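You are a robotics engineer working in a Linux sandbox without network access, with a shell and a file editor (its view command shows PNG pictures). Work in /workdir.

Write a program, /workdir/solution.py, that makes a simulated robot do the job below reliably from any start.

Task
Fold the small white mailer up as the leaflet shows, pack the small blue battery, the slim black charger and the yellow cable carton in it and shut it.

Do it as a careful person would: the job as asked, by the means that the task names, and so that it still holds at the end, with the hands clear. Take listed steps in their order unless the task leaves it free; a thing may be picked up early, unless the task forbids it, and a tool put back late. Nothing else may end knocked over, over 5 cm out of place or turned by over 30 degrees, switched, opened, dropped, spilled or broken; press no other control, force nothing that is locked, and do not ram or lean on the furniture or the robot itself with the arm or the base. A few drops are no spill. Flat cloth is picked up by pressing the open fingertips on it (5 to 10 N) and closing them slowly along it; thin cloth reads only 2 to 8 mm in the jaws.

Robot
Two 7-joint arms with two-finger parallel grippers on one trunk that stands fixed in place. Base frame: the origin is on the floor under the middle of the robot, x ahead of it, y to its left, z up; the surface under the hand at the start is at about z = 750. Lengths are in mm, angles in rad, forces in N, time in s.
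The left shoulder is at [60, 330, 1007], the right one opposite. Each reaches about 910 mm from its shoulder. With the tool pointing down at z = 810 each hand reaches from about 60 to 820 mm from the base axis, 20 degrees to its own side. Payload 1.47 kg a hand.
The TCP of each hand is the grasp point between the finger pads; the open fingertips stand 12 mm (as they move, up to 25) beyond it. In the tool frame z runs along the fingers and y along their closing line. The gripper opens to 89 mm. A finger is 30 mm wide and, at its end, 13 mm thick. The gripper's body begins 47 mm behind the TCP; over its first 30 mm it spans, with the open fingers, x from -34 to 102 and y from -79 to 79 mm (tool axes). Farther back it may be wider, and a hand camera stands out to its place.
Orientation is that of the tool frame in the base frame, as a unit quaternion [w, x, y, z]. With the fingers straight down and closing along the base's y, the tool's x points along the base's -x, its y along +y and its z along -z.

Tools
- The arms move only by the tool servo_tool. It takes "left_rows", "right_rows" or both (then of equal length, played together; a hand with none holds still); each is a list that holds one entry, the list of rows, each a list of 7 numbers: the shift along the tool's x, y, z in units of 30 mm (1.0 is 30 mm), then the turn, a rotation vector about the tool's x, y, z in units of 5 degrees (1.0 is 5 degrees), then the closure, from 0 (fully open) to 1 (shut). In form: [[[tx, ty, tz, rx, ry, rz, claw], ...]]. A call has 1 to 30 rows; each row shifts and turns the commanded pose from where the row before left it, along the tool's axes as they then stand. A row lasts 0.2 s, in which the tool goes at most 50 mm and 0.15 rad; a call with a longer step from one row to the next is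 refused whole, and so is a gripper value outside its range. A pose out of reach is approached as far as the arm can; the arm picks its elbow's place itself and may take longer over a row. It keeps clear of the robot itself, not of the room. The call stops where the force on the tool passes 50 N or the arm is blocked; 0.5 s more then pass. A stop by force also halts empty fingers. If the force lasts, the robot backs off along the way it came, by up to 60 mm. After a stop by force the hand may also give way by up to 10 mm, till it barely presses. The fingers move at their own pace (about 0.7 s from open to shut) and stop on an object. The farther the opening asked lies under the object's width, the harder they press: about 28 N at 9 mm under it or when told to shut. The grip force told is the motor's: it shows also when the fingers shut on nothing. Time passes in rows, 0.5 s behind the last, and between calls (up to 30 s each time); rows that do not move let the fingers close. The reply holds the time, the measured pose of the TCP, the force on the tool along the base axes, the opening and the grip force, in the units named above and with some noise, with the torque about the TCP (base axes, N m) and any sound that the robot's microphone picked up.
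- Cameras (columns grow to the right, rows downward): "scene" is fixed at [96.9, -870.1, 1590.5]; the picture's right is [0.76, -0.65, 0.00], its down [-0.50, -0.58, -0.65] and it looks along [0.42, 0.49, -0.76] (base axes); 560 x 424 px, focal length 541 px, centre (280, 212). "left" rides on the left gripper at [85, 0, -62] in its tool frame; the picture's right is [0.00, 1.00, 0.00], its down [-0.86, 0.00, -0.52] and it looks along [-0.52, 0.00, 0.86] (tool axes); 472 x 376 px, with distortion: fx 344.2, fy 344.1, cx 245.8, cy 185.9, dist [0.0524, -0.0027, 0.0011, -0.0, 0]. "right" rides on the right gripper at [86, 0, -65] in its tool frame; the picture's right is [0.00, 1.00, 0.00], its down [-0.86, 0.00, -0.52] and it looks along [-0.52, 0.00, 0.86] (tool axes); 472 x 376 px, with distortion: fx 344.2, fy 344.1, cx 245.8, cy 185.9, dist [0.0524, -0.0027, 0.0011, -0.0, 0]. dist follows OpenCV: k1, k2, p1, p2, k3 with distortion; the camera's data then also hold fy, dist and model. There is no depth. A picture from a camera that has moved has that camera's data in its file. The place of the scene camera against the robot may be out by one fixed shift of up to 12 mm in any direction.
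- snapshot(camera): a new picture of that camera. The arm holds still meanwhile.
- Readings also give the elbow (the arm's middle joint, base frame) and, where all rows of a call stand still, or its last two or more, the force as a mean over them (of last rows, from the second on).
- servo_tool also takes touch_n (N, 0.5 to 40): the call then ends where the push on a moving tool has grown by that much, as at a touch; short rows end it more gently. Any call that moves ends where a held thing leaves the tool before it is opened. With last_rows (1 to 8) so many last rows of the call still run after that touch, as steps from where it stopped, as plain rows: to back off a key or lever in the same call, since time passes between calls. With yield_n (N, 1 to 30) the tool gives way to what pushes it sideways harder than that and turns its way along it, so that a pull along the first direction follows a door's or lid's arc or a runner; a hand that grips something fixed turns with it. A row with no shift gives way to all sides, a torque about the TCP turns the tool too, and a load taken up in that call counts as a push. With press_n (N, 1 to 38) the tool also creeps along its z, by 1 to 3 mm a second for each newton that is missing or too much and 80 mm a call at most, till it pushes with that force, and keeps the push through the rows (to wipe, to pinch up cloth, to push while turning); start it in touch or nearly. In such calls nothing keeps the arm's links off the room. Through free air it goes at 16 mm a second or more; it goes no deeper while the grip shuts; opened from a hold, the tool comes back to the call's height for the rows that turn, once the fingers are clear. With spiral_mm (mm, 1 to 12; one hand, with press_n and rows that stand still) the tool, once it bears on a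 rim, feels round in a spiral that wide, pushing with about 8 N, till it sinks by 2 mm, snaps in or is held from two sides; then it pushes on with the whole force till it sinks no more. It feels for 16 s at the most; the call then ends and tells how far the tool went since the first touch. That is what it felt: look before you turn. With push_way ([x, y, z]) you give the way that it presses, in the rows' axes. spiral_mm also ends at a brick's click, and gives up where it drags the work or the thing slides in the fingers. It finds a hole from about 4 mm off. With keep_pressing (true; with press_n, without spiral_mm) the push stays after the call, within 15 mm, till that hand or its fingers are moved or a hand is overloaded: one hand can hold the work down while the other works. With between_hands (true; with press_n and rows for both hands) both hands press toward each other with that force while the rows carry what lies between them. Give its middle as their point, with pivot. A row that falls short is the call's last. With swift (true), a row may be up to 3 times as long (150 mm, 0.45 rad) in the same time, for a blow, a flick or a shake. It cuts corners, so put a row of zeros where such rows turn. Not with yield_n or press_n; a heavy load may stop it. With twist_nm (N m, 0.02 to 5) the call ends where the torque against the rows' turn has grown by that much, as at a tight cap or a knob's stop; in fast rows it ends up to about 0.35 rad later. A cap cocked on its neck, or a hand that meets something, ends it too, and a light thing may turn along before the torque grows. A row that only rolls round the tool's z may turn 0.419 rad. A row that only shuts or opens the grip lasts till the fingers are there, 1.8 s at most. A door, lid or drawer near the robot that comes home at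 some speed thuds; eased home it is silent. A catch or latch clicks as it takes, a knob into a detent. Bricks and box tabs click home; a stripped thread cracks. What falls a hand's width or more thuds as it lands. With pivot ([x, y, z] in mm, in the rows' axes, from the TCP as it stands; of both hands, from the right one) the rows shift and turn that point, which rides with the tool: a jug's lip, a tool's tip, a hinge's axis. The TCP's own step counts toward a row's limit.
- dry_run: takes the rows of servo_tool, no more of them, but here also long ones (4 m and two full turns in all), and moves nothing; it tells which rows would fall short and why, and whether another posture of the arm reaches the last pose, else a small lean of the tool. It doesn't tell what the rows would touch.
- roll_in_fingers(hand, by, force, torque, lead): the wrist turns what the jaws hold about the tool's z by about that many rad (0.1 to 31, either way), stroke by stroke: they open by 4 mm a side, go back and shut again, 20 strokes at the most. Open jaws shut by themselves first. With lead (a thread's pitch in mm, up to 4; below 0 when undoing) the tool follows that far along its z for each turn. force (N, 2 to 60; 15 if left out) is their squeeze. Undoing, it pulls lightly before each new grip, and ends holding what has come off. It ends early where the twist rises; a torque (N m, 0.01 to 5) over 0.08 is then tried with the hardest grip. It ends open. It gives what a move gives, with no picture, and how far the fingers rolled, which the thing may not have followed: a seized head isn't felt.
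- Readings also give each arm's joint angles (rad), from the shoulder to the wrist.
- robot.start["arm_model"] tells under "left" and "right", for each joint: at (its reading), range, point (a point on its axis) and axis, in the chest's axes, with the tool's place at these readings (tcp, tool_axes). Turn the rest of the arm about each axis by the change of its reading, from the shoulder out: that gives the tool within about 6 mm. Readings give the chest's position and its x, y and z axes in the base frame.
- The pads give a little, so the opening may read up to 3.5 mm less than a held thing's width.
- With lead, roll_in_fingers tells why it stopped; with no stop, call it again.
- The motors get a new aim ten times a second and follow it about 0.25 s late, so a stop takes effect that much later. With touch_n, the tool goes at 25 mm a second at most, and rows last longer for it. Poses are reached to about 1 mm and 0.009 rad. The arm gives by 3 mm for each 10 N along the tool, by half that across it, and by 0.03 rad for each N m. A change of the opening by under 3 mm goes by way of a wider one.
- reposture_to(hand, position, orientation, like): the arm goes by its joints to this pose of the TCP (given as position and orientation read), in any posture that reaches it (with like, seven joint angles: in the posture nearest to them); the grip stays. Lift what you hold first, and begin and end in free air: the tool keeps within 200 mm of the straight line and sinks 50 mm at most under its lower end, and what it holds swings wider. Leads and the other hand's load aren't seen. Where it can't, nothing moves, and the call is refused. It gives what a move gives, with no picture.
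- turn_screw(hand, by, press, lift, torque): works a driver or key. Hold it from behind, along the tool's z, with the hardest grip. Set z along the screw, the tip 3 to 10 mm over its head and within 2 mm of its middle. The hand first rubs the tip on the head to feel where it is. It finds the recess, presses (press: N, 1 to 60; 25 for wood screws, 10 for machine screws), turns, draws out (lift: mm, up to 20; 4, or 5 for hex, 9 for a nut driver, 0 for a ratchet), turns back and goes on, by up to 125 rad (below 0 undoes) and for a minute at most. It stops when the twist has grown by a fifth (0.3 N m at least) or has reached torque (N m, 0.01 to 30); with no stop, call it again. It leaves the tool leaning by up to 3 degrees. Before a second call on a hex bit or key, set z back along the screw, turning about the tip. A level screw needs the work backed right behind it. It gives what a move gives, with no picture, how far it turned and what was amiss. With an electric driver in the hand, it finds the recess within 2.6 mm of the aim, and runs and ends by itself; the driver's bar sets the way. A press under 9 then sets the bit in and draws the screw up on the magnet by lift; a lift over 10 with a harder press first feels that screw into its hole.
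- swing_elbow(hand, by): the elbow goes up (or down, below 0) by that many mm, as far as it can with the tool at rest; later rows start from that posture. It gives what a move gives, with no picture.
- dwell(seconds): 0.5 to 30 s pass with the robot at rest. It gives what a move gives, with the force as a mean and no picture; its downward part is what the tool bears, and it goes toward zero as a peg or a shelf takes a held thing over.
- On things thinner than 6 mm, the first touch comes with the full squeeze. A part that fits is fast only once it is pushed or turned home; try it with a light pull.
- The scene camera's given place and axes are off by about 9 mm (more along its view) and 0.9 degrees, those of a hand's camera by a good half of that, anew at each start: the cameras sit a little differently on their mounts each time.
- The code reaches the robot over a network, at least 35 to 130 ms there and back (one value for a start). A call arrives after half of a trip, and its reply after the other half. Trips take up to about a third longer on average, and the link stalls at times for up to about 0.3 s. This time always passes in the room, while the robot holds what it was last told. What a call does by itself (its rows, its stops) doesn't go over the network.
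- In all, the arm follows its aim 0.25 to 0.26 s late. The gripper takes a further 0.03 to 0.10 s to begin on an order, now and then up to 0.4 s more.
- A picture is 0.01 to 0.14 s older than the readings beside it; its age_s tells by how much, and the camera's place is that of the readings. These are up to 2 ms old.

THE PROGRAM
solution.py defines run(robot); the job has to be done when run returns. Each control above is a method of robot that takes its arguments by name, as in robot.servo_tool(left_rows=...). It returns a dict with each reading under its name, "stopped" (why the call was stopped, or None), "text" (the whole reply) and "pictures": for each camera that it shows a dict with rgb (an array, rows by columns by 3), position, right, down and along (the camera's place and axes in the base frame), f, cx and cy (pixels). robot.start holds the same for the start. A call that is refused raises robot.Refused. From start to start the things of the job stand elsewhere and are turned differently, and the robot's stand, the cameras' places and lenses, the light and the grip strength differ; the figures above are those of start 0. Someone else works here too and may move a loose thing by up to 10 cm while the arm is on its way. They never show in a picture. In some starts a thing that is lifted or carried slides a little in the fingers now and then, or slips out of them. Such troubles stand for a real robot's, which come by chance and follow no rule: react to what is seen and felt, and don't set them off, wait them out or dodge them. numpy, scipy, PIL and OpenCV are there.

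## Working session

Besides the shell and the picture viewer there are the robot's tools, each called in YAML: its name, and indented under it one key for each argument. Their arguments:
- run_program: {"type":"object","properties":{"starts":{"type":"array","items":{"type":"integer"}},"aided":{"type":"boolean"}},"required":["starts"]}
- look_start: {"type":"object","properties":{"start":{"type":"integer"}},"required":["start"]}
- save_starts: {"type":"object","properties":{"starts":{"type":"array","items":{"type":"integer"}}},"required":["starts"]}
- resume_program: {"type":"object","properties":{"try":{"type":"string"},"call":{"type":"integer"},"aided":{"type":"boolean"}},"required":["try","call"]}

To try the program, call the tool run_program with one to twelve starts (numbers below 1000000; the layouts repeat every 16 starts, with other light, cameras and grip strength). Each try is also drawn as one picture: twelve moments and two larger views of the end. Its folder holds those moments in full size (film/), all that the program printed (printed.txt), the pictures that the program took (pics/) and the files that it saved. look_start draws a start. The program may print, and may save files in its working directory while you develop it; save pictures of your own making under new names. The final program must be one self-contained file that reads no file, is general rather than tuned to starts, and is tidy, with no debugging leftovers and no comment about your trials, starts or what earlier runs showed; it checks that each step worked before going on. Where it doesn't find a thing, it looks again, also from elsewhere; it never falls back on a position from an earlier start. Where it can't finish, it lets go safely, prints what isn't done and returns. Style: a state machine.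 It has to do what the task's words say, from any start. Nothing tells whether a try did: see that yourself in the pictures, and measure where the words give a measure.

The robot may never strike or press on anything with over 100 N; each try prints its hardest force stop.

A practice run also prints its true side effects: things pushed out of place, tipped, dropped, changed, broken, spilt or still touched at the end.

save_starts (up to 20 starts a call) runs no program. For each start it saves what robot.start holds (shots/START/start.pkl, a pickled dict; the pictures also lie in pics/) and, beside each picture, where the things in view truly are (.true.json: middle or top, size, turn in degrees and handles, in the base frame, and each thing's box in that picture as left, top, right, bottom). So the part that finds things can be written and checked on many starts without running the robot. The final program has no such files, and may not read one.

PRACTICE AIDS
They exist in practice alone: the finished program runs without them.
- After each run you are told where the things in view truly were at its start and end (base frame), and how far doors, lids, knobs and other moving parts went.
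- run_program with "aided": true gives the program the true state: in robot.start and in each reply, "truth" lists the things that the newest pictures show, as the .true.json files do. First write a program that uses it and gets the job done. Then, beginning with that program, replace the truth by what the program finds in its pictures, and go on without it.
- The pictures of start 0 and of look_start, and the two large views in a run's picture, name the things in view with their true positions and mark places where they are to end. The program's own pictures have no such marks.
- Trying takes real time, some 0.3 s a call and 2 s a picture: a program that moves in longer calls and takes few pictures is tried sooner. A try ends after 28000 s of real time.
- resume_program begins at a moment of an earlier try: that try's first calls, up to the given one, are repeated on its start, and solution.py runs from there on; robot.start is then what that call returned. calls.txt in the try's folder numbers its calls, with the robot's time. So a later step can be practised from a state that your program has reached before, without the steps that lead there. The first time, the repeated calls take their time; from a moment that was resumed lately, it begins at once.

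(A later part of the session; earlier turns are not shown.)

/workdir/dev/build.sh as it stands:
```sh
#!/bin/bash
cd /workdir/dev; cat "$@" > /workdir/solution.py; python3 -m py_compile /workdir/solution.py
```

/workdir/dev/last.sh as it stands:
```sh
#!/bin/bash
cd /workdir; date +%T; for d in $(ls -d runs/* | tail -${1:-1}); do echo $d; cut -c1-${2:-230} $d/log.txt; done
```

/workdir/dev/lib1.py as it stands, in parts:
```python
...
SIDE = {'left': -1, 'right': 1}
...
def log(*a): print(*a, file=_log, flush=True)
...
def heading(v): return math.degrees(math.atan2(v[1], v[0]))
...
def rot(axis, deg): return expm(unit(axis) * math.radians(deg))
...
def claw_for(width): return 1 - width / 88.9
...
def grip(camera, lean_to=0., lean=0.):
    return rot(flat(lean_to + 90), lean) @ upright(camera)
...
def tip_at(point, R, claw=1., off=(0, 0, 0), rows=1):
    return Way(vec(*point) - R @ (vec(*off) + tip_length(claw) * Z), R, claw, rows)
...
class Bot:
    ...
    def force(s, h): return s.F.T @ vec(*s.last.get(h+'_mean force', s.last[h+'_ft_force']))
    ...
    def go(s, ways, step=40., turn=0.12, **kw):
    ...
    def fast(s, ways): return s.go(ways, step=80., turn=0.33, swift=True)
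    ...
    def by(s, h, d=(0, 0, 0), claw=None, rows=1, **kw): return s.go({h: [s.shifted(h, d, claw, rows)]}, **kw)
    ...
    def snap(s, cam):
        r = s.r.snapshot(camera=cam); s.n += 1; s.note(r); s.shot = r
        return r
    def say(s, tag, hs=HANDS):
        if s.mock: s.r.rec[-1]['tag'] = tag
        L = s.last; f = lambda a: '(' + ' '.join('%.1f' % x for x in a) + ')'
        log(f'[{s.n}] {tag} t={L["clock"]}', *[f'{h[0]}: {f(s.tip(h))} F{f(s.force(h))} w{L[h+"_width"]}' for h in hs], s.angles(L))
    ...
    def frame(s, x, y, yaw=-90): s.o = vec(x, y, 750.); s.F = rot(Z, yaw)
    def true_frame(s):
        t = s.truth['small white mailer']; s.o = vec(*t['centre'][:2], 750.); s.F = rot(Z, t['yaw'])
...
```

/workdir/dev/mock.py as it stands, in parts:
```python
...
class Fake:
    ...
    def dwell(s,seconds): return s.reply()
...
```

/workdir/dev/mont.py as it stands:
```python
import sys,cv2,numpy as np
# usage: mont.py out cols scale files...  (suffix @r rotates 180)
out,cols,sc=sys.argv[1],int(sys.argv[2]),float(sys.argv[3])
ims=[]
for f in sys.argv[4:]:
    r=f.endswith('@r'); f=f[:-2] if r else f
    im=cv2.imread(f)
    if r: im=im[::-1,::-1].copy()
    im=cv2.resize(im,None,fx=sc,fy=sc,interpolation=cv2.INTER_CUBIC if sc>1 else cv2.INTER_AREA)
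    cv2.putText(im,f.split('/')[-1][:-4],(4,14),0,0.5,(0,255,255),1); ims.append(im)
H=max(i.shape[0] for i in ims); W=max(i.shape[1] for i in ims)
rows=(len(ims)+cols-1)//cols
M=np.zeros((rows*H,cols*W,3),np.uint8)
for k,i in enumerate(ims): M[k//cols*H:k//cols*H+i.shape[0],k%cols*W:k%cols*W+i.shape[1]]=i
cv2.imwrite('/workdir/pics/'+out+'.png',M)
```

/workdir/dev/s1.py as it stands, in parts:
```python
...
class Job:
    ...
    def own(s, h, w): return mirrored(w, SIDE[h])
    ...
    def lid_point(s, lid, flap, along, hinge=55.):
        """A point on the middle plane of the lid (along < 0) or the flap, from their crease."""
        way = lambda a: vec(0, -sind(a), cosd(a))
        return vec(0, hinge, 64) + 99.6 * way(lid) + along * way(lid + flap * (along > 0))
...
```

```bash
cd /workdir; dev/last.sh | sed -E 's/ (l|r)(fe|be|ow|iw|wt)=(8[5-9]|9[0-4])//g'
```

```text
14:00:25
runs/059_start8
[0] start t=436.6 l: (-40.6 -59.1 98.6) F(-0.3 0.4 0.4) w38.3 r: (84.6 -4.7 80.6) F(1.1 -1.7 20.2) w0.0 rlw=90 fw=84 l=-1 bw=84 M=[0. 0. 1.] y-90 t0
[392.  21. 750.] -90.0
   swing left [  -7.  408. 1287.]
   ELBOW [-41.3, 445.2, 1259.3]
[5] pinched t=448.9 l: (-50.4 56.8 187.4) F(-1.3 0.8 0.1) w2.9 r: (84.4 -4.5 80.6) F(0.5 -0.9 20.5) w0.0 rlw=90 l=6 fw=84 bw=85 M=[0. 0. 2.] y-90 t0
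[6] flap 49 t=452.0 l: (-49.5 36.7 179.7) F(-2.1 -0.6 2.6) w3.0 r: (84.4 -4.5 80.6) F(-0.0 -0.4 20.5) w0.0 rlw=90 tf=46 l=7 fw=84 bw=85 M=[ 1. -0.  2.] y-91 t0
[7] flap 84 t=454.0 l: (-50.3 30.3 166.5) F(-6.0 -3.4 4.3) w3.0 r: (84.3 -4.4 80.6) F(1.5 -1.3 20.3) w0.0 rlw=90 tf=80 l=9 fw=84 bw=84 M=[ 1. -0.  1.] y-91 t0
[8] lid 20 t=455.7 l: (-50.4 -3.1 147.8) F(-3.8 -3.9 1.9) w3.0 r: (84.4 -4.2 80.6) F(1.3 -0.2 20.1) w0.0 rlw=90 tf=84 l=30 fw=84 M=[1. 1. 2.] y-91 t0
[9] lid 45 t=457.3 l: (-49.6 -30.7 112.0) F(0.4 -3.1 0.3) w3.8 r: (85.3 -3.9 80.5) F(2.2 -0.4 20.6) w0.0 rlw=90 tf=88 l=56 fw=84 M=[1. 3. 3.] y-92 t1
[10] tip 69 57 96 t=458.5 l: (-50.2 -38.1 95.4) F(-4.0 -0.7 -0.8) w4.0 r: (85.3 -4.0 80.5) F(2.7 -0.6 21.6) w0.0 rlw=90 tf=89 l=64 fw=84 M=[1. 3. 3.] y-92 t1
[11] tip 61 61 96 t=459.5 l: (-51.1 -38.6 93.4) F(-6.7 -0.7 13.0) w6.0 r: (84.7 -4.8 81.4) F(2.0 -1.9 21.7) w0.0 rlw=90 tf=89 l=64 fw=84 M=[1. 3. 2.] y-92 t1
[12] tip 56 64 96 t=460.5 l: (-50.9 -38.7 93.1) F(-10.1 -1.6 25.9) w7.4 r: (84.8 -4.9 81.5) F(3.1 -2.6 22.6) w0.0 rlw=90 tf=88 l=65 fw=84 M=[2. 3. 2.] y-92 t1
[13] seen t=460.5 l: (-50.9 -38.7 93.1) F(-10.1 -1.6 25.9) w7.4 r: (84.8 -4.9 81.5) F(3.1 -2.6 22.6) w0.0 rlw=90 tf=88 l=65 fw=84 M=[2. 3. 2.] y-92 t1
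[14] over lid t=463.5 l: (-48.8 -42.2 92.8) F(-5.9 -6.5 23.0) w7.2 r: (13.9 0.7 113.8) F(0.6 0.5 3.7) w0.0 l=67 rlw=90 tf=85 fw=84 bw=84 M=[5. 5. 6.] y-93 t5
[15] on lid t=464.7 l: (-48.5 -41.9 92.5) F(-5.7 -5.2 20.9) w7.2 r: (14.6 1.0 113.3) F(1.0 1.5 12.0) w0.0 l=67 rlw=90 tf=85 fw=84 bw=84 M=[5. 5. 6.] y-93 t5
[16] opened t=466.1 l: (-48.5 -43.2 86.0) F(-2.1 -0.4 2.8) w10.4 r: (15.9 -0.5 108.4) F(1.5 0.5 3.7) w0.0 l=71 rlw=90 tf=78 fw=84 bw=85 M=[6. 5. 4.] y-94 t3
[17] out t=467.3 l: (-128.3 -42.2 86.5) F(2.9 -1.8 3.8) w10.8 r: (15.5 -1.7 105.9) F(-0.2 0.0 0.0) w0.0 rlw=90 tf=78 fw=84 l=70 M=[-73.   6.   5.] y-95 t4
[18] lid 74 t=468.8 l: (-128.8 -41.9 86.2) F(1.6 1.2 4.2) w10.8 r: (15.9 -8.3 96.4) F(-0.6 0.6 0.4) w0.0 rlw=90 tf=78 fw=84 l=70 M=[-74.   6.   5.] y-95 t4
[19] lid 82 t=470.2 l: (-128.9 -41.9 86.2) F(1.4 -0.5 3.3) w10.8 r: (16.7 -13.8 87.5) F(-0.2 -1.2 0.1) w0.0 rlw=90 tf=78 fw=84 l=70 M=[-74.   6.   5.] y-95 t4
[20] lid 88 t=471.6 l: (-129.0 -41.8 86.3) F(0.9 -0.6 2.5) w10.8 r: (16.7 -14.5 80.5) F(0.1 1.0 -0.1) w0.0 rlw=90 tf=78 fw=84 l=70 M=[-74.   6.   5.] y-95 t4
[21] lid 92 t=473.0 l: (-129.0 -41.8 86.2) F(1.8 -1.1 2.3) w10.8 r: (16.1 -15.3 75.8) F(-0.7 -0.5 0.3) w0.0 rlw=90 tf=78 fw=84 l=70 M=[-74.   7.   5.] y-95 t4
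[22] lid 95 t=474.4 l: (-129.1 -41.8 86.2) F(0.8 -0.3 2.7) w10.8 r: (16.3 -14.0 71.3) F(-0.0 -0.1 0.8) w0.0 rlw=90 tf=78 fw=84 l=70 M=[-74.   7.   5.] y-95 t4
[23] lid 98 t=475.8 l: (-129.1 -41.8 86.2) F(0.9 -0.6 2.2) w10.8 r: (17.2 -14.4 66.8) F(1.0 0.3 0.3) w0.0 rlw=90 tf=78 fw=84 l=70 M=[-74.   7.   5.] y-95 t4
[24] eased t=477.2 l: (-129.2 -41.8 86.2) F(0.4 -0.8 3.8) w10.8 r: (16.7 -13.5 78.7) F(-0.6 -0.3 0.3) w0.0 rlw=90 tf=78 fw=84 l=70 M=[-74.   7.   5.] y-95 t4
[25] up t=478.9 l: (-129.3 -41.9 85.8) F(-0.0 -1.2 2.9) w7.9 r: (47.4 -12.0 127.3) F(0.5 -0.1 -0.6) w0.0 tf=82 fw=84 l=70 rlw=90 M=[-75.   8.   6.] y-95 t5
[26] end t=478.9 l: (-129.3 -41.9 85.8) F(-0.0 -1.2 2.9) w7.9 r: (47.4 -12.0 127.3) F(0.5 -0.1 -0.6) w0.0 tf=82 fw=84 l=70 rlw=90 M=[-75.   8.   6.] y-95 t5
```

```bash
cd /workdir
cat > dev/r1.py <<'EOF'
def flap(s, h):
    b = s.b; m = lambda w: s.own(h, w)
    def at(flap, width=0., u=46):
        return m(tip_at(s.lid_point(0, flap, 33, 56.) + u * X, rot(X, flap) @ grip(0, 0, 90), claw_for(width)))
    b.go({h: [m(tip_at((190, 0, 200), grip(90, 0, 45))), at(0, 50, 150), at(0, 50, 100)]}, step=48, turn=0.14)
    b.go({h: [at(0, 50)] + [at(0, w) for w in (30, 15, 0, 0, 0)]}); b.say('pinched')
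    b.go({h: [at(f) for f in np.linspace(7, 92, 12)]}); b.card['tf'] = 90; b.say('flap')
    b.go({h: [at(f) for f in np.linspace(85, 48, 6)] + [at(48, w) for w in (12, 24, 24)] + [at(48, 24, 110)]}); b.card['tf'] = 45; b.say('let go')
def shut(s, h):
    b = s.b; u = -20 * SIDE[h]
    def vee(lid, flap, lift=0., r=35., back=34., rows=2):
        front = s.lid_point(lid, flap, r) + rot(X, lid + flap) @ (1.4 * Y); rear = s.lid_point(lid, flap, -back) + rot(X, lid) @ (3.5 * Y)
        d = rear - front; lean = max(-30., heading(d[1:])); R = rot(X, lean) @ grip(90 + 90 * SIDE[h] + 180 * 0); width = min(56., np.linalg.norm(d))
        return tip_at(front + rot(X, lean) @ Y * width / 2 + u * X + lift * Z, R, claw_for(width), rows=rows)
    first = vee(0, 46, 45)
    b.go({h: [first._replace(p=first.p + 130 * SIDE[h] * X), first, vee(0, 46, 12)]}, step=48, turn=0.14); b.say('above')
    for part in (((2, 50), (8, 60)), ((13, 75), (16, 90)), ((20, 104), (30, 109)), ((42, 110), (52, 110)), ((57, 110), (61, 110)), ((66, 108),)):
        b.go({h: [vee(*a) for a in part]}); b.card.update(l=part[-1][0], tf=part[-1][1]); b.say(f'vee {part[-1]}')
    def rear(lid, lean, width, back=34., rows=2):
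        R = rot(X, lean) @ grip(90 + 90 * SIDE[h]); point = s.lid_point(lid, 0, -back) + rot(X, lid) @ (1.4 * Y)
        return tip_at(point - rot(X, lean) @ Y * width / 2 + u * X, R, claw_for(width), rows=rows)
    b.go({h: [rear(69, 15, 48), rear(72, 0, 52), rear(73, -20, 50)]}); b.card.update(l=73, tf=100); b.say('upright')
    b.go({h: [rear(73, -22, w, rows=1) for w in (35, 18, 0, 0)]}); b.say('shut fingers')
    for lid in (78, 84, 88, 92, 95, 98):
        b.go({h: [rear(lid, min(0, lid - 92), 0, 26)]}); b.card.update(l=min(90, lid), tf=90); b.say(f'lid {lid}')
        if b.force(h)[2] > 12: break
    b.by(h, (0, 0, 12), rows=4); b.say('eased'); b.by(h, (0, 0, 60), rows=4); b.say('up')
def run(robot):
    j = Job(robot); b = j.b; R_, L_ = 'right', 'left'
    try:
        b.frame(391, 20); b.card.update(fw=84, bw=84, **{n + k: 90 for n in 'lr' for k in ('ow', 'wt', 'iw', 'fe', 'be', 'lw')})
        if b.mock: b.fast({R_: [tip_at((82, 0, 81), grip(175, -5, 82))], L_: [j.own(L_, tip_at((41, -58, 98), grip(180), 0.6))]})
        else: b.true_frame()
        b.say('start'); log(b.o, heading(b.F[:, 0]))
        b.go({L_: [j.own(L_, tip_at((150, -50, 170), grip(180, 0, 30)))]})
        flap(j, L_); shut(j, L_)
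        b.by(R_, (0, 0, 25), rows=3); b.by(R_, (40, 0, 30), rows=3); b.say('free')
        b.last = b.r.dwell(seconds=3); b.snap(L_); b.snap(R_); b.snap('scene'); b.by(R_, (0, 0, 1)); b.say('end')
    except (RuntimeError, AssertionError) as e: log('ABORT', e)
EOF
dev/build.sh lib1.py s1.py r1.py; python3 dev/mock.py 2 '[9,10,11,12,14,15,16,17]' 0 10
```

```text
2  t4    
3  t5    EY429
4  t7    
5  t13     r:rwt/pad0 r:row/pad1 r:riw/pad1
6 pinched t15     l:tf/back-6 l:tf/pad-4 r:rwt/pad0 r:row/pad1 r:riw/pad1
7 flap t21     l:tf/back-8 l:tf/pad-6 r:rwt/pad0 r:row/pad1 r:riw/pad1 l:llw/back3
8 let go t25     l:tf/back-7 l:tf/pad-6 r:rwt/pad0 r:row/pad1 r:riw/pad1 l:llw/back4
9 above t30     l:tf/pad-1 l:tf/back1
10 vee (8, 60) t32     l:tf/pad-5 l:tf/back-3 r:rwt/pad0 r:row/pad1 r:riw/pad1 l:l/pad1
11 vee (16, 90) t33 hh47    l:l/pad-6 l:tf/pad-5 l:l/back-2 l:tf/back-2 r:rwt/pad0 r:row/pad1
12 vee (30, 109) t34 hh30    l:l/pad-5 l:l/back-3 l:tf/pad-2 r:rwt/pad0 r:rlw/pad1 r:row/pad1
13 vee (52, 110) t36 hh19    l:l/pad-5 l:l/back-4 r:rwt/pad0 r:row/pad1 r:rlw/pad1 l:tf/pad1
14 vee (61, 110) t37 hh22    l:l/pad-5 l:l/back-3 r:rwt/pad0 r:rlw/pad1 r:row/pad1 r:riw/pad1
15 vee (66, 108) t38 hh34    l:l/pad-4 l:l/back-2 r:rwt/pad0 r:row/pad1 r:rlw/pad1 r:riw/pad1
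16 upright t41 hh9    l:l/pad-5 l:l/back-2 r:rwt/pad0 r:rlw/pad1 r:l/pad1 r:row/pad1
17 shut fingers t42 hh12    l:l/pad-5 l:l/back-0 l:tf/back-0 l:tf/pad2
18 lid 78 t43 hh11    l:l/pad-5 l:l/back-1 r:rwt/pad0 r:row/pad1 r:riw/pad1 r:l/pad2
19 lid 84 t44 hh11    l:l/pad-5 l:l/back-1 r:rwt/pad0 r:row/pad1 r:riw/pad1 r:l/pad2
20 lid 88 t45 hh15    l:l/pad-5 l:l/back-1 r:rwt/pad0 r:row/pad1 r:riw/pad1 r:rlw/pad3
21 lid 92 t46 hh19    l:l/pad-5 l:l/back-4 r:rwt/pad0 r:row/pad1 r:riw/pad1 r:l/pad4
22 lid 95 t47 hh22    l:l/back-7 l:l/pad-5
23 lid 98 t48 hh24    l:l/back-7 l:l/pad-5
24 eased t49 hh18    l:l/back-7 l:l/pad-5
25 up t51 hh9   
26  t52 hh17 rj7=-167   
27 free t53 hh24 rj7=-163   
28 end t54 hh51 rj7=-160   
```

View /workdir/pics/a.png

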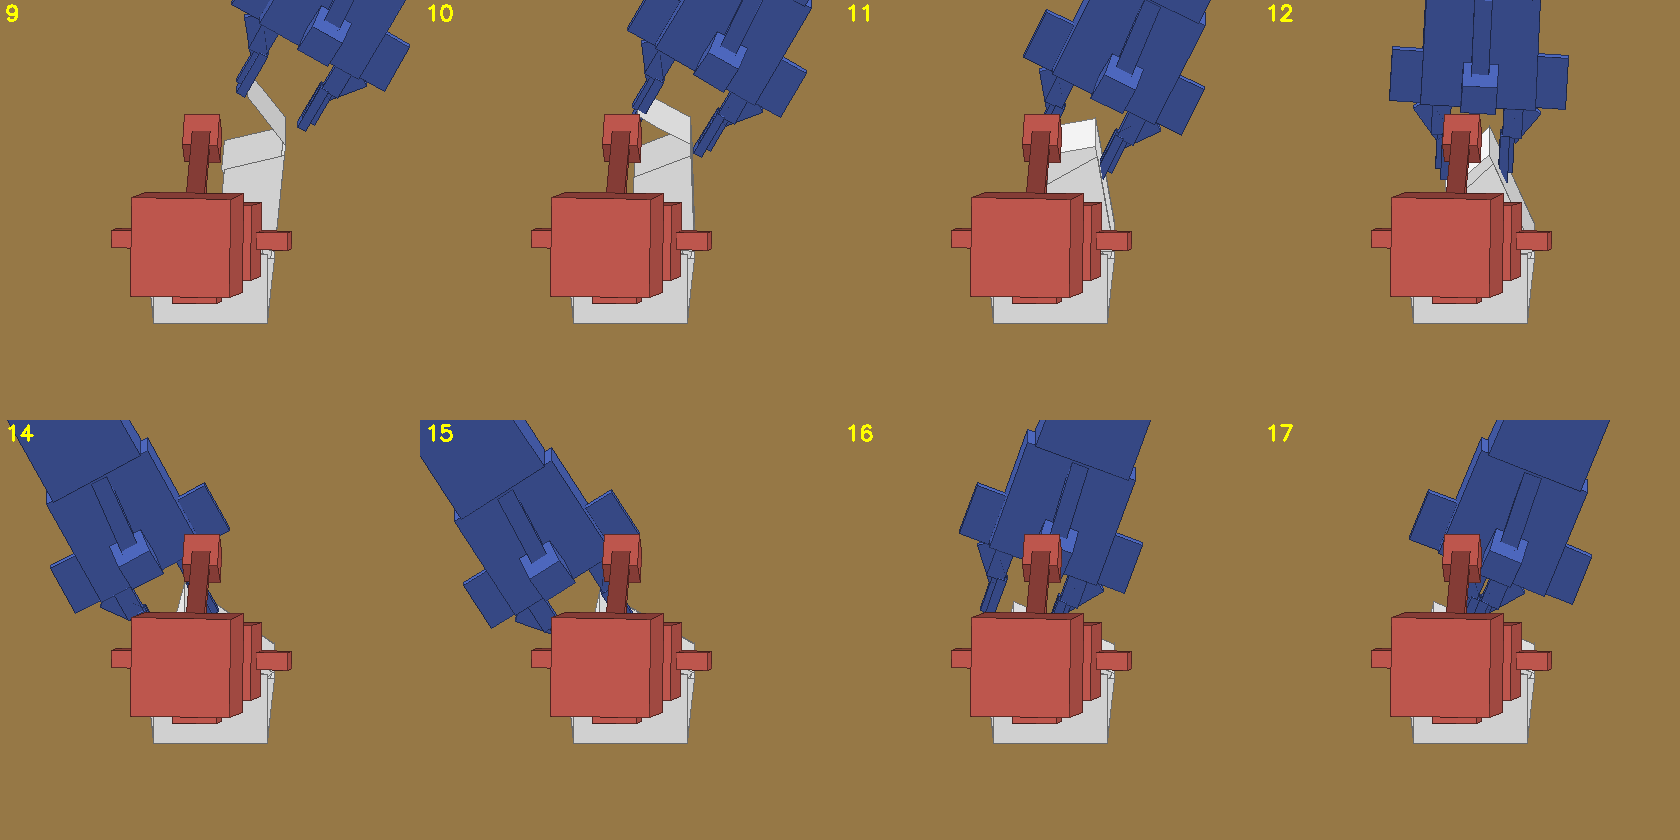

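```bash
cd /workdir; sed -i 's/u = -20 \* SIDE\[h\]/u = -6 * SIDE[h]/' dev/r1.py; dev/build.sh lib1.py s1.py r1.py
```

```text
(no output)
```

resume_program:
  try: "057_start8"
  call: 253
  aided: true

```text
start 8: the program ran to its end; ended at 492 s after 28 calls; force stops 0; side effects: none; picture: runs/060_start8/film.png
truly, at the start (base frame, mm): small white mailer middle [484.0, 35.0, 751.0], turned -89.0 degrees; small blue battery middle [651.0, 280.0, 759.0], turned -34.0 degrees; small white mailer inside top [488.0, 35.0, 753.0], turned -89.0 degrees; slim black charger middle [575.0, -246.0, 758.0], turned 107.0 degrees; yellow cable carton middle [587.0, -321.0, 758.0], turned -111.0 degrees; small white mailer left front ear middle [401.0, 141.0, 751.0], turned to -0.0 degrees (shut 90.0, open 0.0); small white mailer left outer wall middle [482.0, 155.0, 751.0], turned to -0.0 degrees (shut 90.0, open 0.0); small white mailer left wall top middle [482.0, 190.0, 751.0], turned to -0.0 degrees (shut 90.0, open 0.0); small white mailer left inner wall middle [481.0, 224.0, 751.0], turned to 0.0 degrees (shut 90.0, open 0.0); small white mailer front wall middle [401.0, 34.0, 751.0], turned to 0.0 degrees (shut 90.0, open 0.0); small white mailer left back ear middle [564.0, 143.0, 751.0], turned to 0.0 degrees (shut 90.0, open 0.0); small white mailer right inner wall middle [486.0, -154.0, 751.0], turned to 0.0 degrees (shut 90.0, open 0.0); small white mailer right wall top middle [485.0, -120.0, 751.0], turned to -0.0 degrees (shut 90.0, open 0.0); small white mailer back wall middle [567.0, 36.0, 751.0], turned to -0.0 degrees (shut 90.0, open 0.0); small white mailer right front ear middle [403.0, -74.0, 751.0], turned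 to -0.0 degrees (shut 90.0, open 0.0); small white mailer right outer wall middle [485.0, -85.0, 751.0], turned to -0.0 degrees (shut 90.0, open 0.0)
truly, at the end (base frame, mm): small white mailer middle [392.0, 20.0, 751.0], turned -90.0 degrees; yellow cable carton middle [398.0, -39.0, 761.0], turned -90.0 degrees; small white mailer right wall top middle [391.0, -65.0, 814.0], turned to 92.2 degrees (shut 90.0, open 0.0); small white mailer lid middle [393.0, 20.0, 823.0], turned to 78.9 degrees (shut 90.0, open 0.0); small white mailer right lid wing middle [388.0, -57.0, 800.0], turned to 89.6 degrees (shut 90.0, open 0.0); small white mailer tuck flap middle [342.0, 20.0, 804.0], turned to 96.9 degrees (shut 90.0, open 0.0); small white mailer right outer wall middle [391.0, -69.0, 783.0], turned to 89.6 degrees (shut 90.0, open 0.0); small white mailer right inner wall middle [391.0, -61.0, 784.0], turned to 87.2 degrees (shut 90.0, open 0.0); small white mailer right front ear middle [359.0, -65.0, 784.0], turned to 89.4 degrees (shut 90.0, open 0.0); small white mailer left wall top middle [392.0, 105.0, 814.0], turned to 91.7 degrees (shut 90.0, open 0.0); small white mailer front wall middle [337.0, 20.0, 783.0], turned to 84.3 degrees (shut 90.0, open 0.0); small white mailer back wall middle [443.0, 20.0, 783.0], turned to 91.2 degrees (shut 90.0, open 0.0); small white mailer left inner wall middle [392.0, 101.0, 784.0], turned to 87.7 degrees (shut 90.0, open 0.0); small white mailer left front ear middle [360.0, 105.0, 784.0], turned to 89.4 degrees (shut 90.0, open 0.0); small white mailer left outer wall middle [392.0, 109.0, 783.0], turned to 89.6 degrees (shut 90.0, open 0.0); red switch of the socket block middle [480.0, 405.0, 778.0], turned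 to -12.0 degrees (shut -12.0, open 12.0)
truly, parts that move: small white mailer left front ear turns from 90 (shut) to 0 (open) degrees: -0 at the start, -0 to 89.4 on the way, 89.4 at the end; small white mailer left outer wall turns from 90 (shut) to 0 (open) degrees: -0 at the start, -0 to 89.6 on the way, 89.6 at the end; small white mailer left wall top turns from 90 (shut) to 0 (open) degrees: -0 at the start, -0 to 92.5 on the way, 91.7 at the end; small white mailer left inner wall turns from 90 (shut) to 0 (open) degrees: 0 at the start, 0 to 87.7 on the way, 87.7 at the end; small white mailer front wall turns from 90 (shut) to 0 (open) degrees: 0 at the start, 0 to 84.4 on the way, 84.3 at the end; small white mailer left back ear turns from 90 (shut) to 0 (open) degrees: 0 at the start, 0 to 0 on the way, 0 at the end; small white mailer right inner wall turns from 90 (shut) to 0 (open) degrees: 0 at the start, 0 to 87.2 on the way, 87.2 at the end; small white mailer right wall top turns from 90 (shut) to 0 (open) degrees: -0 at the start, -0 to 92.2 on the way, 92.2 at the end
```

```bash
cd /workdir; dev/last.sh | sed -E 's/ (l|r)(fe|be|ow|iw|wt)=(8[5-9]|9[0-4])//g'
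```

```text
14:09:12
runs/060_start8
[0] start t=436.6 l: (-40.6 -59.1 98.6) F(-0.3 0.4 0.4) w38.3 r: (84.6 -4.7 80.6) F(1.1 -1.7 20.2) w0.0 rlw=90 fw=84 llw=90 M=[0. 0. 1.] y-90 t0
[392.  21. 750.] -90.0
   swing left [  -7.  409. 1287.]
   ELBOW [-42.2, 444.2, 1263.8]
[5] pinched t=448.9 l: (-45.9 55.3 196.0) F(-0.0 0.7 -0.0) w2.7 r: (84.3 -4.5 80.6) F(0.7 -1.1 20.4) w0.0 rlw=90 tf=-1 llw=90 l=6 fw=84 bw=85 M=[0. 0. 1.] y-90 t0
[6] flap t=454.4 l: (-45.7 21.3 163.1) F(-5.3 -2.3 4.5) w3.2 r: (84.2 -4.4 80.6) F(0.2 -0.1 20.9) w0.0 llw=90 rlw=90 tf=89 l=7 fw=84 M=[ 1. -0.  1.] y-90 t0
[7] let go t=459.3 l: (-109.9 28.6 186.1) F(0.1 0.1 -0.1) w24.1 r: (84.3 -4.3 80.6) F(0.5 0.3 19.8) w0.0 rlw=90 llw=90 fw=84 l=2 bw=85 M=[ 1. -0.  1.] y-90 t0
[8] above t=465.0 l: (8.4 56.6 188.0) F(-0.5 -0.6 0.2) w56.2 r: (84.4 -4.3 80.6) F(0.3 -0.4 20.1) w0.0 tf=45 rlw=90 l=2 llw=90 fw=84 bw=85 M=[ 1. -0.  1.] y-90 t0
[9] vee (8, 60) t=466.4 l: (6.4 34.6 163.6) F(0.1 0.9 0.9) w56.2 r: (84.3 -4.3 80.6) F(0.8 0.1 20.8) w0.0 tf=65 rlw=90 l=8 llw=90 fw=84 bw=87 M=[ 1. -0.  1.] y-90 t0
[10] vee (16, 90) t=467.8 l: (6.3 16.3 139.2) F(0.8 -0.5 2.1) w53.0 r: (84.3 -4.3 80.6) F(0.2 0.2 18.5) w0.0 tf=94 rlw=90 l=11 llw=90 fw=84 bw=91 M=[ 1. -0.  1.] y-90 t0
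[11] vee (30, 109) t=469.7 l: (5.8 4.3 123.6) F(1.4 2.5 1.3) w45.4 r: (84.3 -4.3 80.6) F(1.1 -0.2 20.5) w0.0 tf=114 rlw=90 l=21 llw=90 bw=91 M=[ 1. -0.  1.] y-90 t0
[12] vee (52, 110) t=471.2 l: (5.8 -16.3 99.3) F(1.3 2.9 0.8) w45.0 r: (84.3 -4.3 80.6) F(-0.8 -0.8 19.7) w0.0 tf=114 rlw=90 l=46 llw=90 fw=84 M=[ 1. -0.  1.] y-90 t0
[13] vee (61, 110) t=472.7 l: (5.4 -21.0 87.7) F(0.5 -1.4 2.6) w45.0 r: (84.3 -4.3 80.6) F(0.4 -0.8 19.7) w0.0 tf=114 rlw=90 l=56 fw=84 llw=90 M=[ 1. -0.  1.] y-90 t0
[14] vee (66, 108) t=473.7 l: (5.6 -23.2 80.8) F(-0.3 -0.4 4.1) w45.0 r: (84.3 -4.2 80.6) F(0.9 0.2 20.6) w0.0 tf=113 rlw=90 l=62 fw=84 llw=90 M=[ 1. -0.  1.] y-90 t0
[15] upright t=476.2 l: (5.2 -31.2 93.1) F(-1.2 1.1 3.1) w49.3 r: (84.3 -4.2 80.6) F(0.6 -1.1 20.3) w0.0 rlw=90 l=71 tf=100 fw=84 llw=90 M=[ 1. -0.  1.] y-90 t0
[16] shut fingers t=477.6 l: (5.9 -8.5 83.8) F(1.0 -0.4 2.8) w0.0 r: (84.3 -4.2 80.6) F(0.4 0.5 20.6) w0.0 l=72 rlw=90 tf=100 bw=91 fw=84 llw=90 M=[ 1. -0.  1.] y-90 t0
[17] lid 78 t=478.6 l: (5.3 -15.3 78.5) F(0.3 1.4 1.5) w0.0 r: (84.3 -4.2 80.6) F(-0.4 0.0 20.4) w0.0 l=78 rlw=90 tf=98 fw=84 bw=91 llw=90 M=[ 1. -0.  1.] y-90 t0
[18] lid 84 t=479.6 l: (5.7 -16.2 76.3) F(-4.4 0.7 11.1) w0.0 r: (84.3 -4.2 80.6) F(1.3 -0.5 20.5) w0.0 l=80 rlw=90 tf=97 fw=84 bw=91 llw=90 M=[ 1. -0.  1.] y-90 t0
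[19] lid 88 t=480.6 l: (5.9 -16.2 76.5) F(-7.0 -0.4 19.7) w0.0 r: (84.3 -4.3 80.6) F(-0.3 -0.2 19.4) w0.0 l=80 rlw=90 tf=96 fw=84 bw=91 llw=90 M=[ 1. -0.  1.] y-90 t0
[20] eased t=482.8 l: (5.4 -18.2 79.9) F(0.3 0.6 0.0) w0.0 r: (84.3 -4.2 80.6) F(1.2 0.4 19.2) w0.0 l=79 rlw=90 tf=97 fw=84 bw=91 llw=90 M=[ 1. -0.  1.] y-90 t0
[21] up t=484.9 l: (6.4 -19.5 139.5) F(1.0 1.3 0.0) w0.0 r: (84.3 -4.2 80.6) F(0.8 -0.4 20.3) w0.0 rlw=90 l=79 tf=97 fw=84 bw=91 M=[ 1. -0.  1.] y-90 t0
[23] free t=487.3 l: (6.4 -19.3 139.5) F(0.1 -0.1 0.2) w0.0 r: (125.9 -6.2 127.2) F(-0.6 0.5 0.8) w0.0 l=79 rlw=90 tf=97 fw=84 llw=90 M=[ 1. -0.  1.] y-90 t0
[27] end t=492.0 l: (6.4 -19.2 139.5) F(0.2 0.1 -0.8) w0.0 r: (125.5 -6.3 128.1) F(0.4 -0.3 -0.4) w0.0 l=79 rlw=90 tf=97 fw=84 bw=91 M=[ 1. -0.  1.] y-90 t0
```

```bash
cd /workdir
sed -E 's/ (l|r)(fe|be|ow|iw|wt)=(8[5-9]|9[0-4])//g' runs/057_start8/log.txt | head -48 | tail -38 | cut -c1-200; ls runs/060_start8/pics; python3 dev/mont.py a 3 1 runs/060_start8/pics/*.png
```

```text
[8] press t=288.1 l: (-49.6 -51.8 14.9) F(3.2 -0.8 17.7) w3.0 r: (83.2 -8.1 66.2) F(0.8 -4.0 8.5) w0.0 rwt=83 fw=85 riw=96 l=-1 bw=87 M=[0. 0. 1.] y-91 t0
[9] press t=289.1 l: (-49.6 -51.8 14.7) F(2.5 -0.3 15.3) w3.0 r: (83.2 -8.0 65.4) F(2.9 -4.3 13.6) w0.0 fw=85 l=-1 bw=87 M=[0. 0. 1.] y-91 t0
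[10] up t=290.2 l: (-49.6 -51.8 14.6) F(3.0 -1.3 15.3) w3.0 r: (85.2 -6.5 109.4) F(-0.5 0.4 -0.2) w0.0 fw=85 l=-1 bw=87 M=[0. 0. 2.] y-91 t0
   swing left [  22.  368. 1298.]
[15] folded t=299.8 l: (-199.8 57.1 200.5) F(0.5 -0.4 -0.3) w0.0 r: (85.4 -5.4 109.2) F(-0.4 1.2 0.2) w0.0 l=-1 tf=1 fw=85 bw=87 M=[0. 0. 1.] y-91 t0
[18] gripped t=313.5 l: (-200.0 57.3 200.4) F(-0.7 -0.0 -0.2) w0.0 r: (285.1 192.7 5.6) F(-0.3 -0.0 -0.6) w36.1 tf=1 l=-1 bw=87 M=[0. 0. 1.] y-91 t0
[19] lifted t=314.7 l: (-199.9 57.3 200.4) F(-0.2 -0.0 0.0) w0.0 r: (286.2 190.9 112.0) F(0.2 -0.4 0.3) w36.1 tf=1 l=-1 bw=87 fw=85 M=[0. 0. 1.] y-91 t0
[21] over t=326.2 l: (-199.8 57.4 200.4) F(-0.8 0.3 -0.9) w0.0 r: (-25.2 5.4 104.2) F(-0.1 0.4 -1.0) w36.1 l=-1 tf=1 bw=87 fw=85 M=[0. 0. 1.] y-91 t0
[22] down t=327.8 l: (-200.0 57.2 200.4) F(0.5 0.0 -0.2) w0.0 r: (-21.9 1.0 7.6) F(0.9 -0.4 -1.1) w36.1 fw=85 bw=87 l=-1 M=[0. 0. 1.] y-91 t0
[23] put t=332.6 l: (-199.9 57.3 200.4) F(-0.5 0.2 -0.5) w0.0 r: (-24.1 -10.9 94.4) F(0.7 -0.8 0.2) w0.1 l=-1 fw=85 tf=1 bw=87 M=[-6. -1.  1.] y-91 t0
[25] gripped t=338.2 l: (-200.0 57.2 200.4) F(-0.6 0.5 0.1) w0.0 r: (358.6 203.4 3.4) F(0.4 -0.9 -0.2) w39.8 tf=1 l=-1 bw=87 fw=85 M=[-6. -1.  1.] y-91 t0
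[26] lifted t=339.5 l: (-199.9 57.3 200.4) F(0.0 0.0 0.4) w0.0 r: (359.2 205.5 111.3) F(0.6 -0.5 -1.1) w39.8 tf=1 l=-1 bw=87 fw=85 M=[-6. -1.  1.] y-91 t0
[27] over t=343.3 l: (-199.8 57.2 200.5) F(-0.5 0.2 -0.8) w0.0 r: (19.9 0.9 101.9) F(0.3 0.1 -0.6) w39.8 l=-1 tf=1 fw=85 bw=87 M=[-6. -1.  1.] y-91 t0
[28] down t=345.0 l: (-199.8 56.8 200.7) F(0.0 -0.4 -0.5) w0.0 r: (23.6 4.6 18.5) F(3.3 -5.3 18.7) w39.8 bw=87 fw=85 l=-1 M=[-6. -0.  1.] y-91 t0
[29] put t=351.7 l: (-200.0 57.3 200.4) F(0.4 -0.4 0.8) w0.0 r: (19.5 -12.0 92.9) F(-0.4 0.5 0.2) w0.1 l=-1 fw=85 bw=87 tf=1 M=[-3. -1.  1.] y-91 t0
   swing left [  54.  372. 1303.]
   swing left [  12.  403. 1292.]
   swing left [  -9.  408. 1285.]
[38] gripped t=364.4 l: (-242.2 257.5 10.1) F(0.3 -0.1 -1.2) w54.9 r: (199.2 -39.3 148.5) F(-0.8 -0.0 0.4) w0.1 tf=1 l=-1 fw=85 bw=87 M=[-3. -1.  1.] y-91 t0
[39] lifted t=365.7 l: (-240.6 254.3 107.4) F(-0.1 0.3 -1.7) w54.9 r: (199.2 -39.3 148.5) F(0.2 -0.5 -0.2) w0.1 tf=1 l=-1 fw=85 bw=87 M=[-3. -1.  1.] y-91 t0
   swing left [ 221.  262. 1249.]
[41] over t=370.9 l: (-4.9 2.0 110.4) F(-0.5 -0.0 -1.0) w54.9 r: (199.4 -39.3 148.5) F(0.1 0.6 -0.3) w0.1 l=-1 tf=1 bw=87 fw=85 M=[-3. -1.  1.] y-91 t0
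[42] down t=373.1 l: (-1.3 3.7 24.0) F(-0.5 0.3 -0.9) w54.9 r: (199.3 -39.3 148.5) F(0.4 0.2 0.1) w0.1 bw=87 fw=85 l=-1 M=[-3. -1.  1.] y-91 t0
[43] put t=375.5 l: (-1.4 -8.9 108.7) F(1.1 -0.5 0.1) w63.5 r: (199.3 -39.4 148.5) F(0.3 0.2 0.0) w0.1 l=-1 tf=1 fw=85 bw=87 M=[-3. -1.  1.] y-91 t0
[('slim black charger', array([-55.95656612,  -2.97703015,  11.        ]), 89.0), ('yellow cable carton', array([56.921509  ,  4.99417795, 11.        ]), -91.0), ('small blue battery', array([-1.06965
[46] pinched t=382.1 l: (-196.1 -39.9 147.7) F(0.1 -0.0 -0.1) w0.0 r: (42.0 -54.6 28.9) F(1.3 -0.7 2.5) w3.0 fw=85 bw=87 l=-1 M=[-1. -1.  1.] y-91 t0
[47] clamped t=383.5 l: (-196.0 -39.9 147.7) F(-0.0 0.5 0.5) w0.0 r: (42.0 -54.6 28.8) F(1.3 1.1 11.8) w3.0 fw=85 bw=87 l=-1 M=[-1. -1.  2.] y-91 t0
[49] shifted t=386.3 l: (-291.0 -44.5 147.7) F(0.0 -1.2 0.0) w0.0 r: (41.6 -53.0 28.8) F(-1.2 -0.6 1.3) w3.0 fw=85 bw=87 l=-1 M=[-2.  1.  2.] y-91 t0
[51] clamped t=388.3 l: (-290.8 -46.0 147.8) F(0.2 -0.1 0.0) w0.0 r: (42.0 -54.6 28.8) F(3.4 -0.9 17.1) w2.9 fw=85 bw=87 l=-1 M=[-2. -0.  2.] y-91 t0
   swing left [ -43.  363. 1285.]
[55] behind t=394.3 l: (-115.0 91.9 101.6) F(-0.9 -1.3 -0.2) w0.0 r: (41.7 -54.7 28.7) F(1.1 -0.6 15.3) w2.9 llw=1 fw=84 bw=87 M=[-2. -0.  2.] y-91 t0
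[56] wing 48 t=395.9 l: (-111.4 32.4 100.4) F(-2.5 1.7 0.0) w0.0 r: (41.7 -55.0 28.7) F(1.3 -1.7 16.4) w2.9 llw=34 fw=86 bw=91 M=[-2. -1.  3.] y-91 t2
[57] wing 96 t=397.5 l: (-82.3 14.5 100.5) F(-1.7 0.7 0.5) w0.0 r: (41.7 -54.8 28.7) F(1.1 -0.6 16.6) w2.9 llw=98 fw=87 l=4 M=[-2. -1.  3.] y-91 t2
[58] wing 152 t=399.1 l: (-49.4 34.5 99.8) F(-0.7 -1.4 1.4) w0.0 r: (41.8 -54.3 28.7) F(1.0 -0.5 16.9) w2.9 llw=155 fw=84 l=-4 M=[-1. -0.  1.] y-91 t0
[59] wing 174 t=400.7 l: (-42.4 52.3 99.4) F(-1.9 -4.4 0.7) w0.0 r: (41.3 -53.7 28.5) F(1.0 0.7 16.1) w2.9 llw=172 fw=84 l=-8 bw=84 M=[0. 2. 1.] y-92 t0
[60] rest t=402.9 l: (-136.6 18.7 101.9) F(-0.6 0.7 0.6) w0.0 r: (41.2 -54.1 28.4) F(1.5 1.2 15.0) w2.9 fw=84 llw=90 bw=84 M=[-1.  1.  2.] y-92 t0
[61] released t=405.1 l: (-135.4 18.3 101.8) F(-0.3 -0.4 0.9) w0.0 r: (39.1 -59.0 97.5) F(0.5 1.1 0.6) w38.1 llw=90 fw=84 l=-1 M=[-0.  0.  1.] y-92 t0
[63] pinched t=410.8 l: (-38.7 -53.5 31.4) F(0.1 -0.6 0.3) w2.9 r: (173.2 -60.5 129.3) F(0.0 0.1 0.4) w0.0 fw=85 bw=84 llw=90 l=-1 M=[-1.  1.  2.] y-91 t0
329_left.json
329_left.png
330_right.json
330_right.png
331_scene.json
331_scene.png
```

View /workdir/pics/a.png

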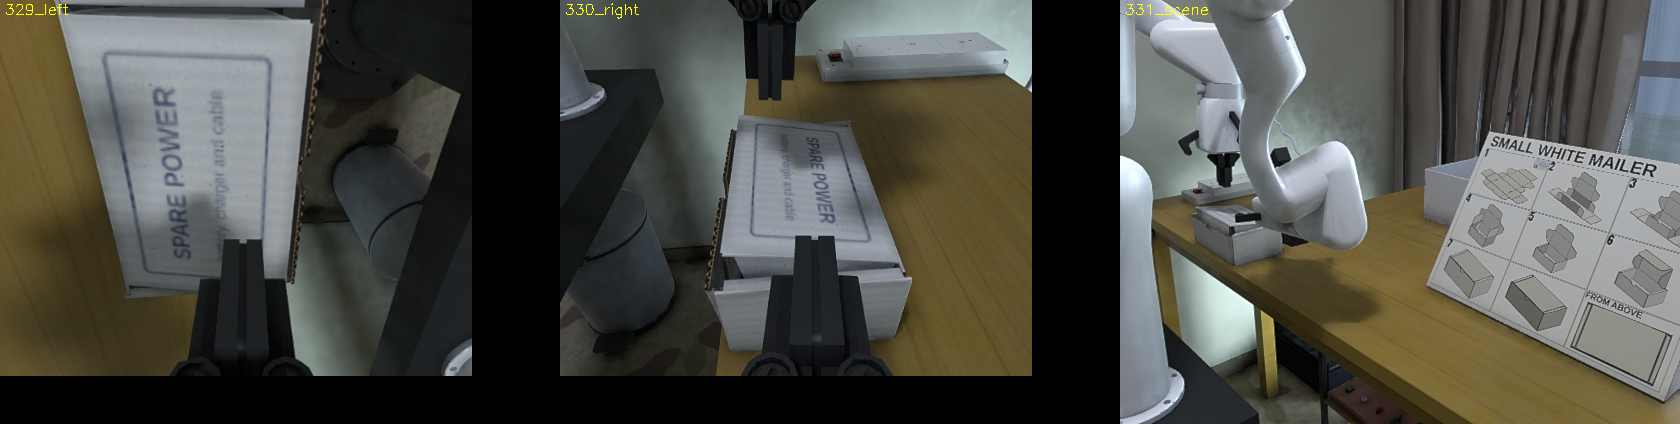

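```bash
cd /workdir
ls runs/058_start0/pics; python3 dev/mont.py a 4 0.8 $(for i in 0 1 2 3; do ls runs/058_start$i/pics/*_{left,right}.png | sort; done)
```

```text
000_left.json
000_left.png
000_right.json
000_right.png
000_scene.json
000_scene.png
002_left.json
002_left.png
003_right.json
003_right.png
004_scene.json
004_scene.png
008_left.json
008_left.png
009_right.json
009_right.png
010_scene.json
010_scene.png
```

View /workdir/pics/a.png

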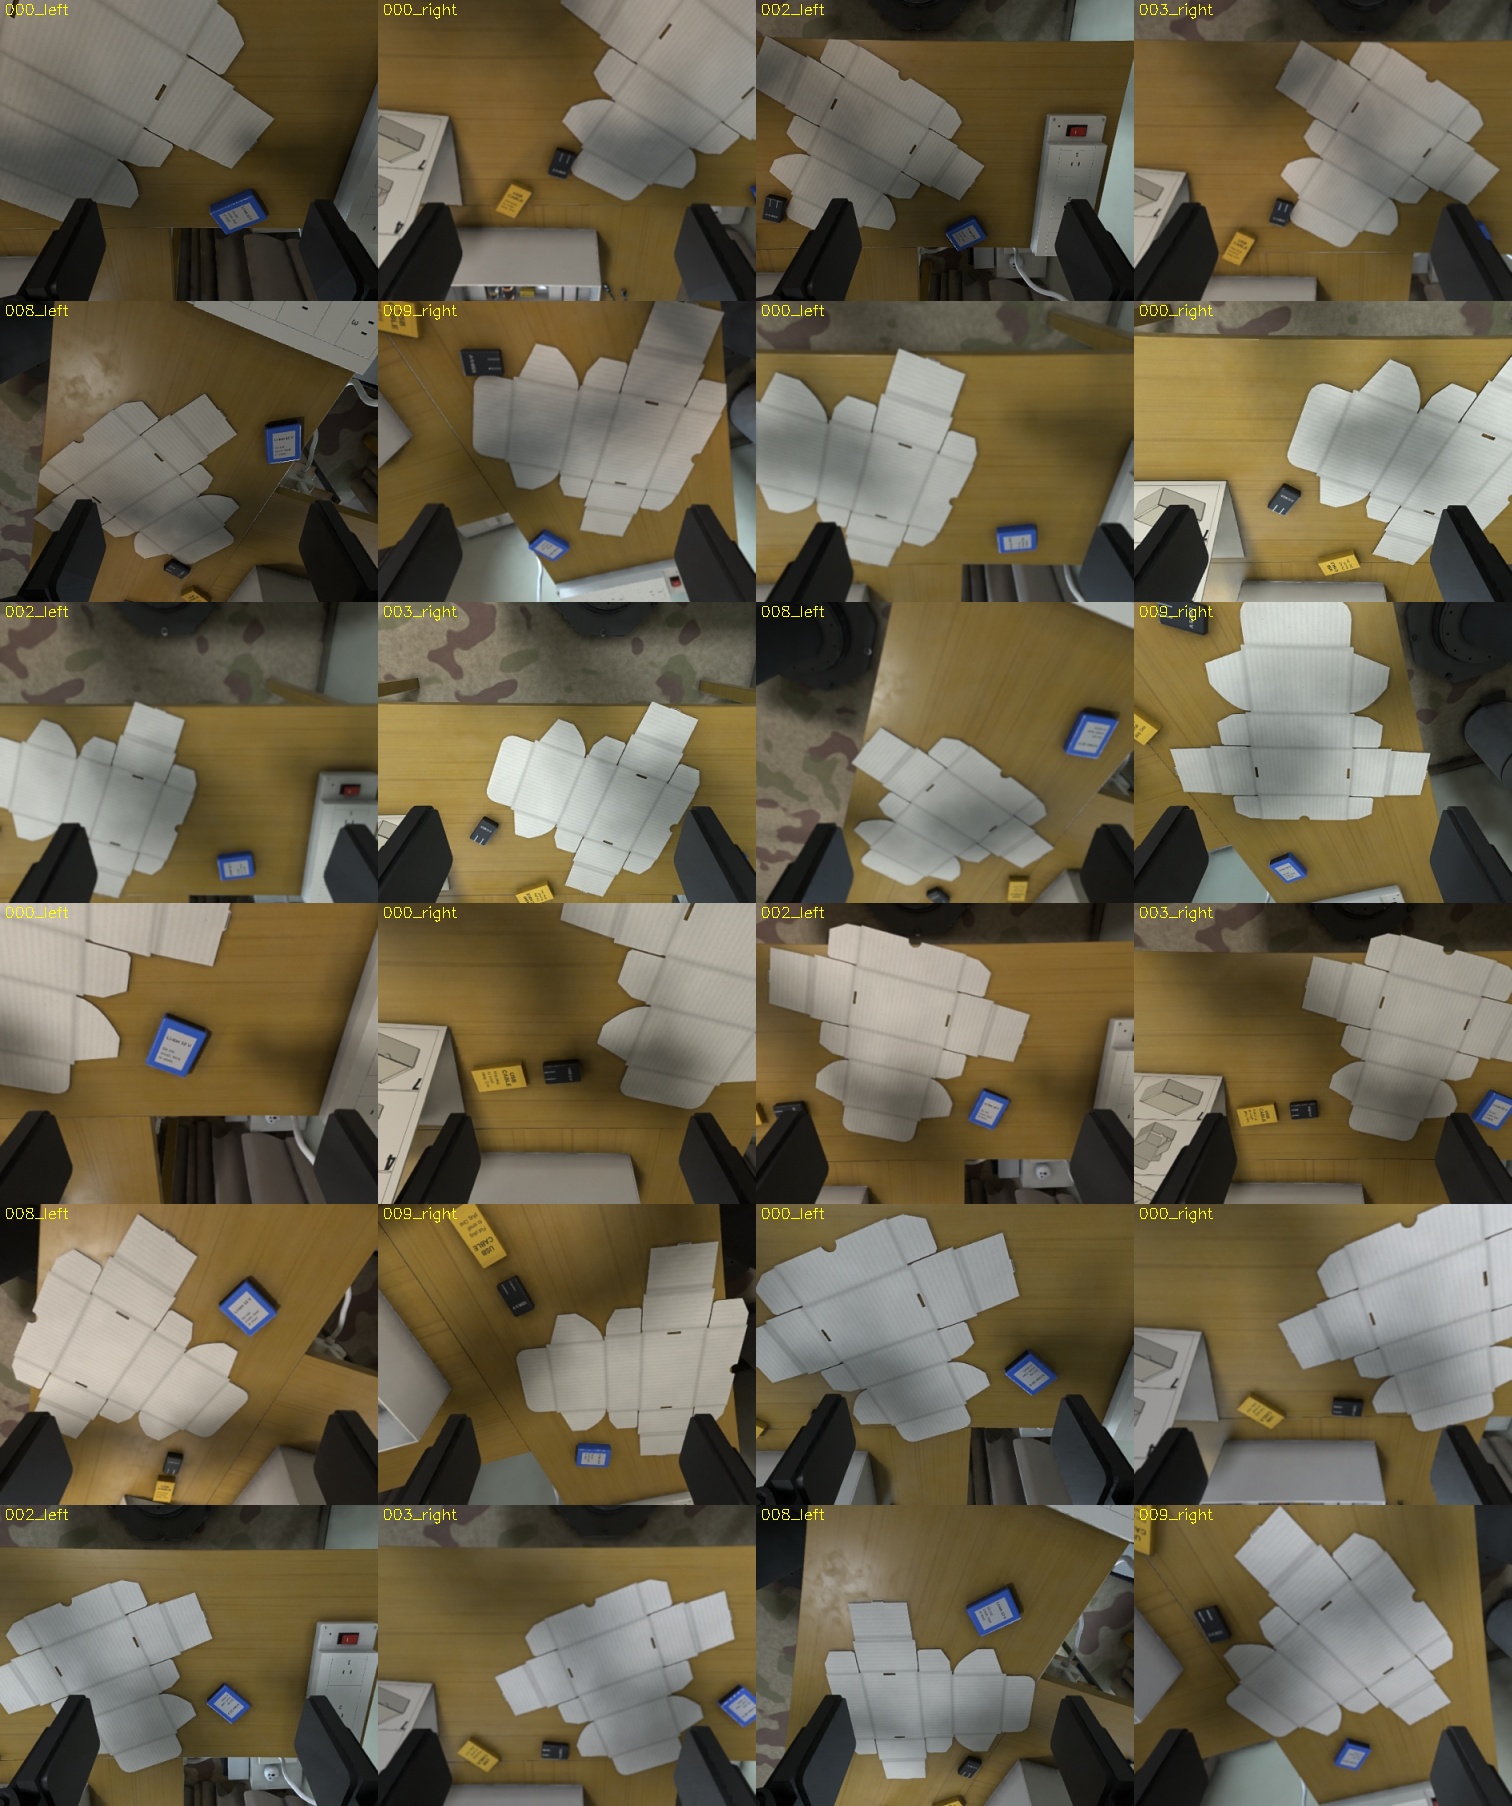

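```bash
cd /workdir; python3 dev/mont.py a 4 0.68 $(for i in $(seq 0 15); do ls shots/$i/pics/*scene.png; done)
```

```text
(no output)
```

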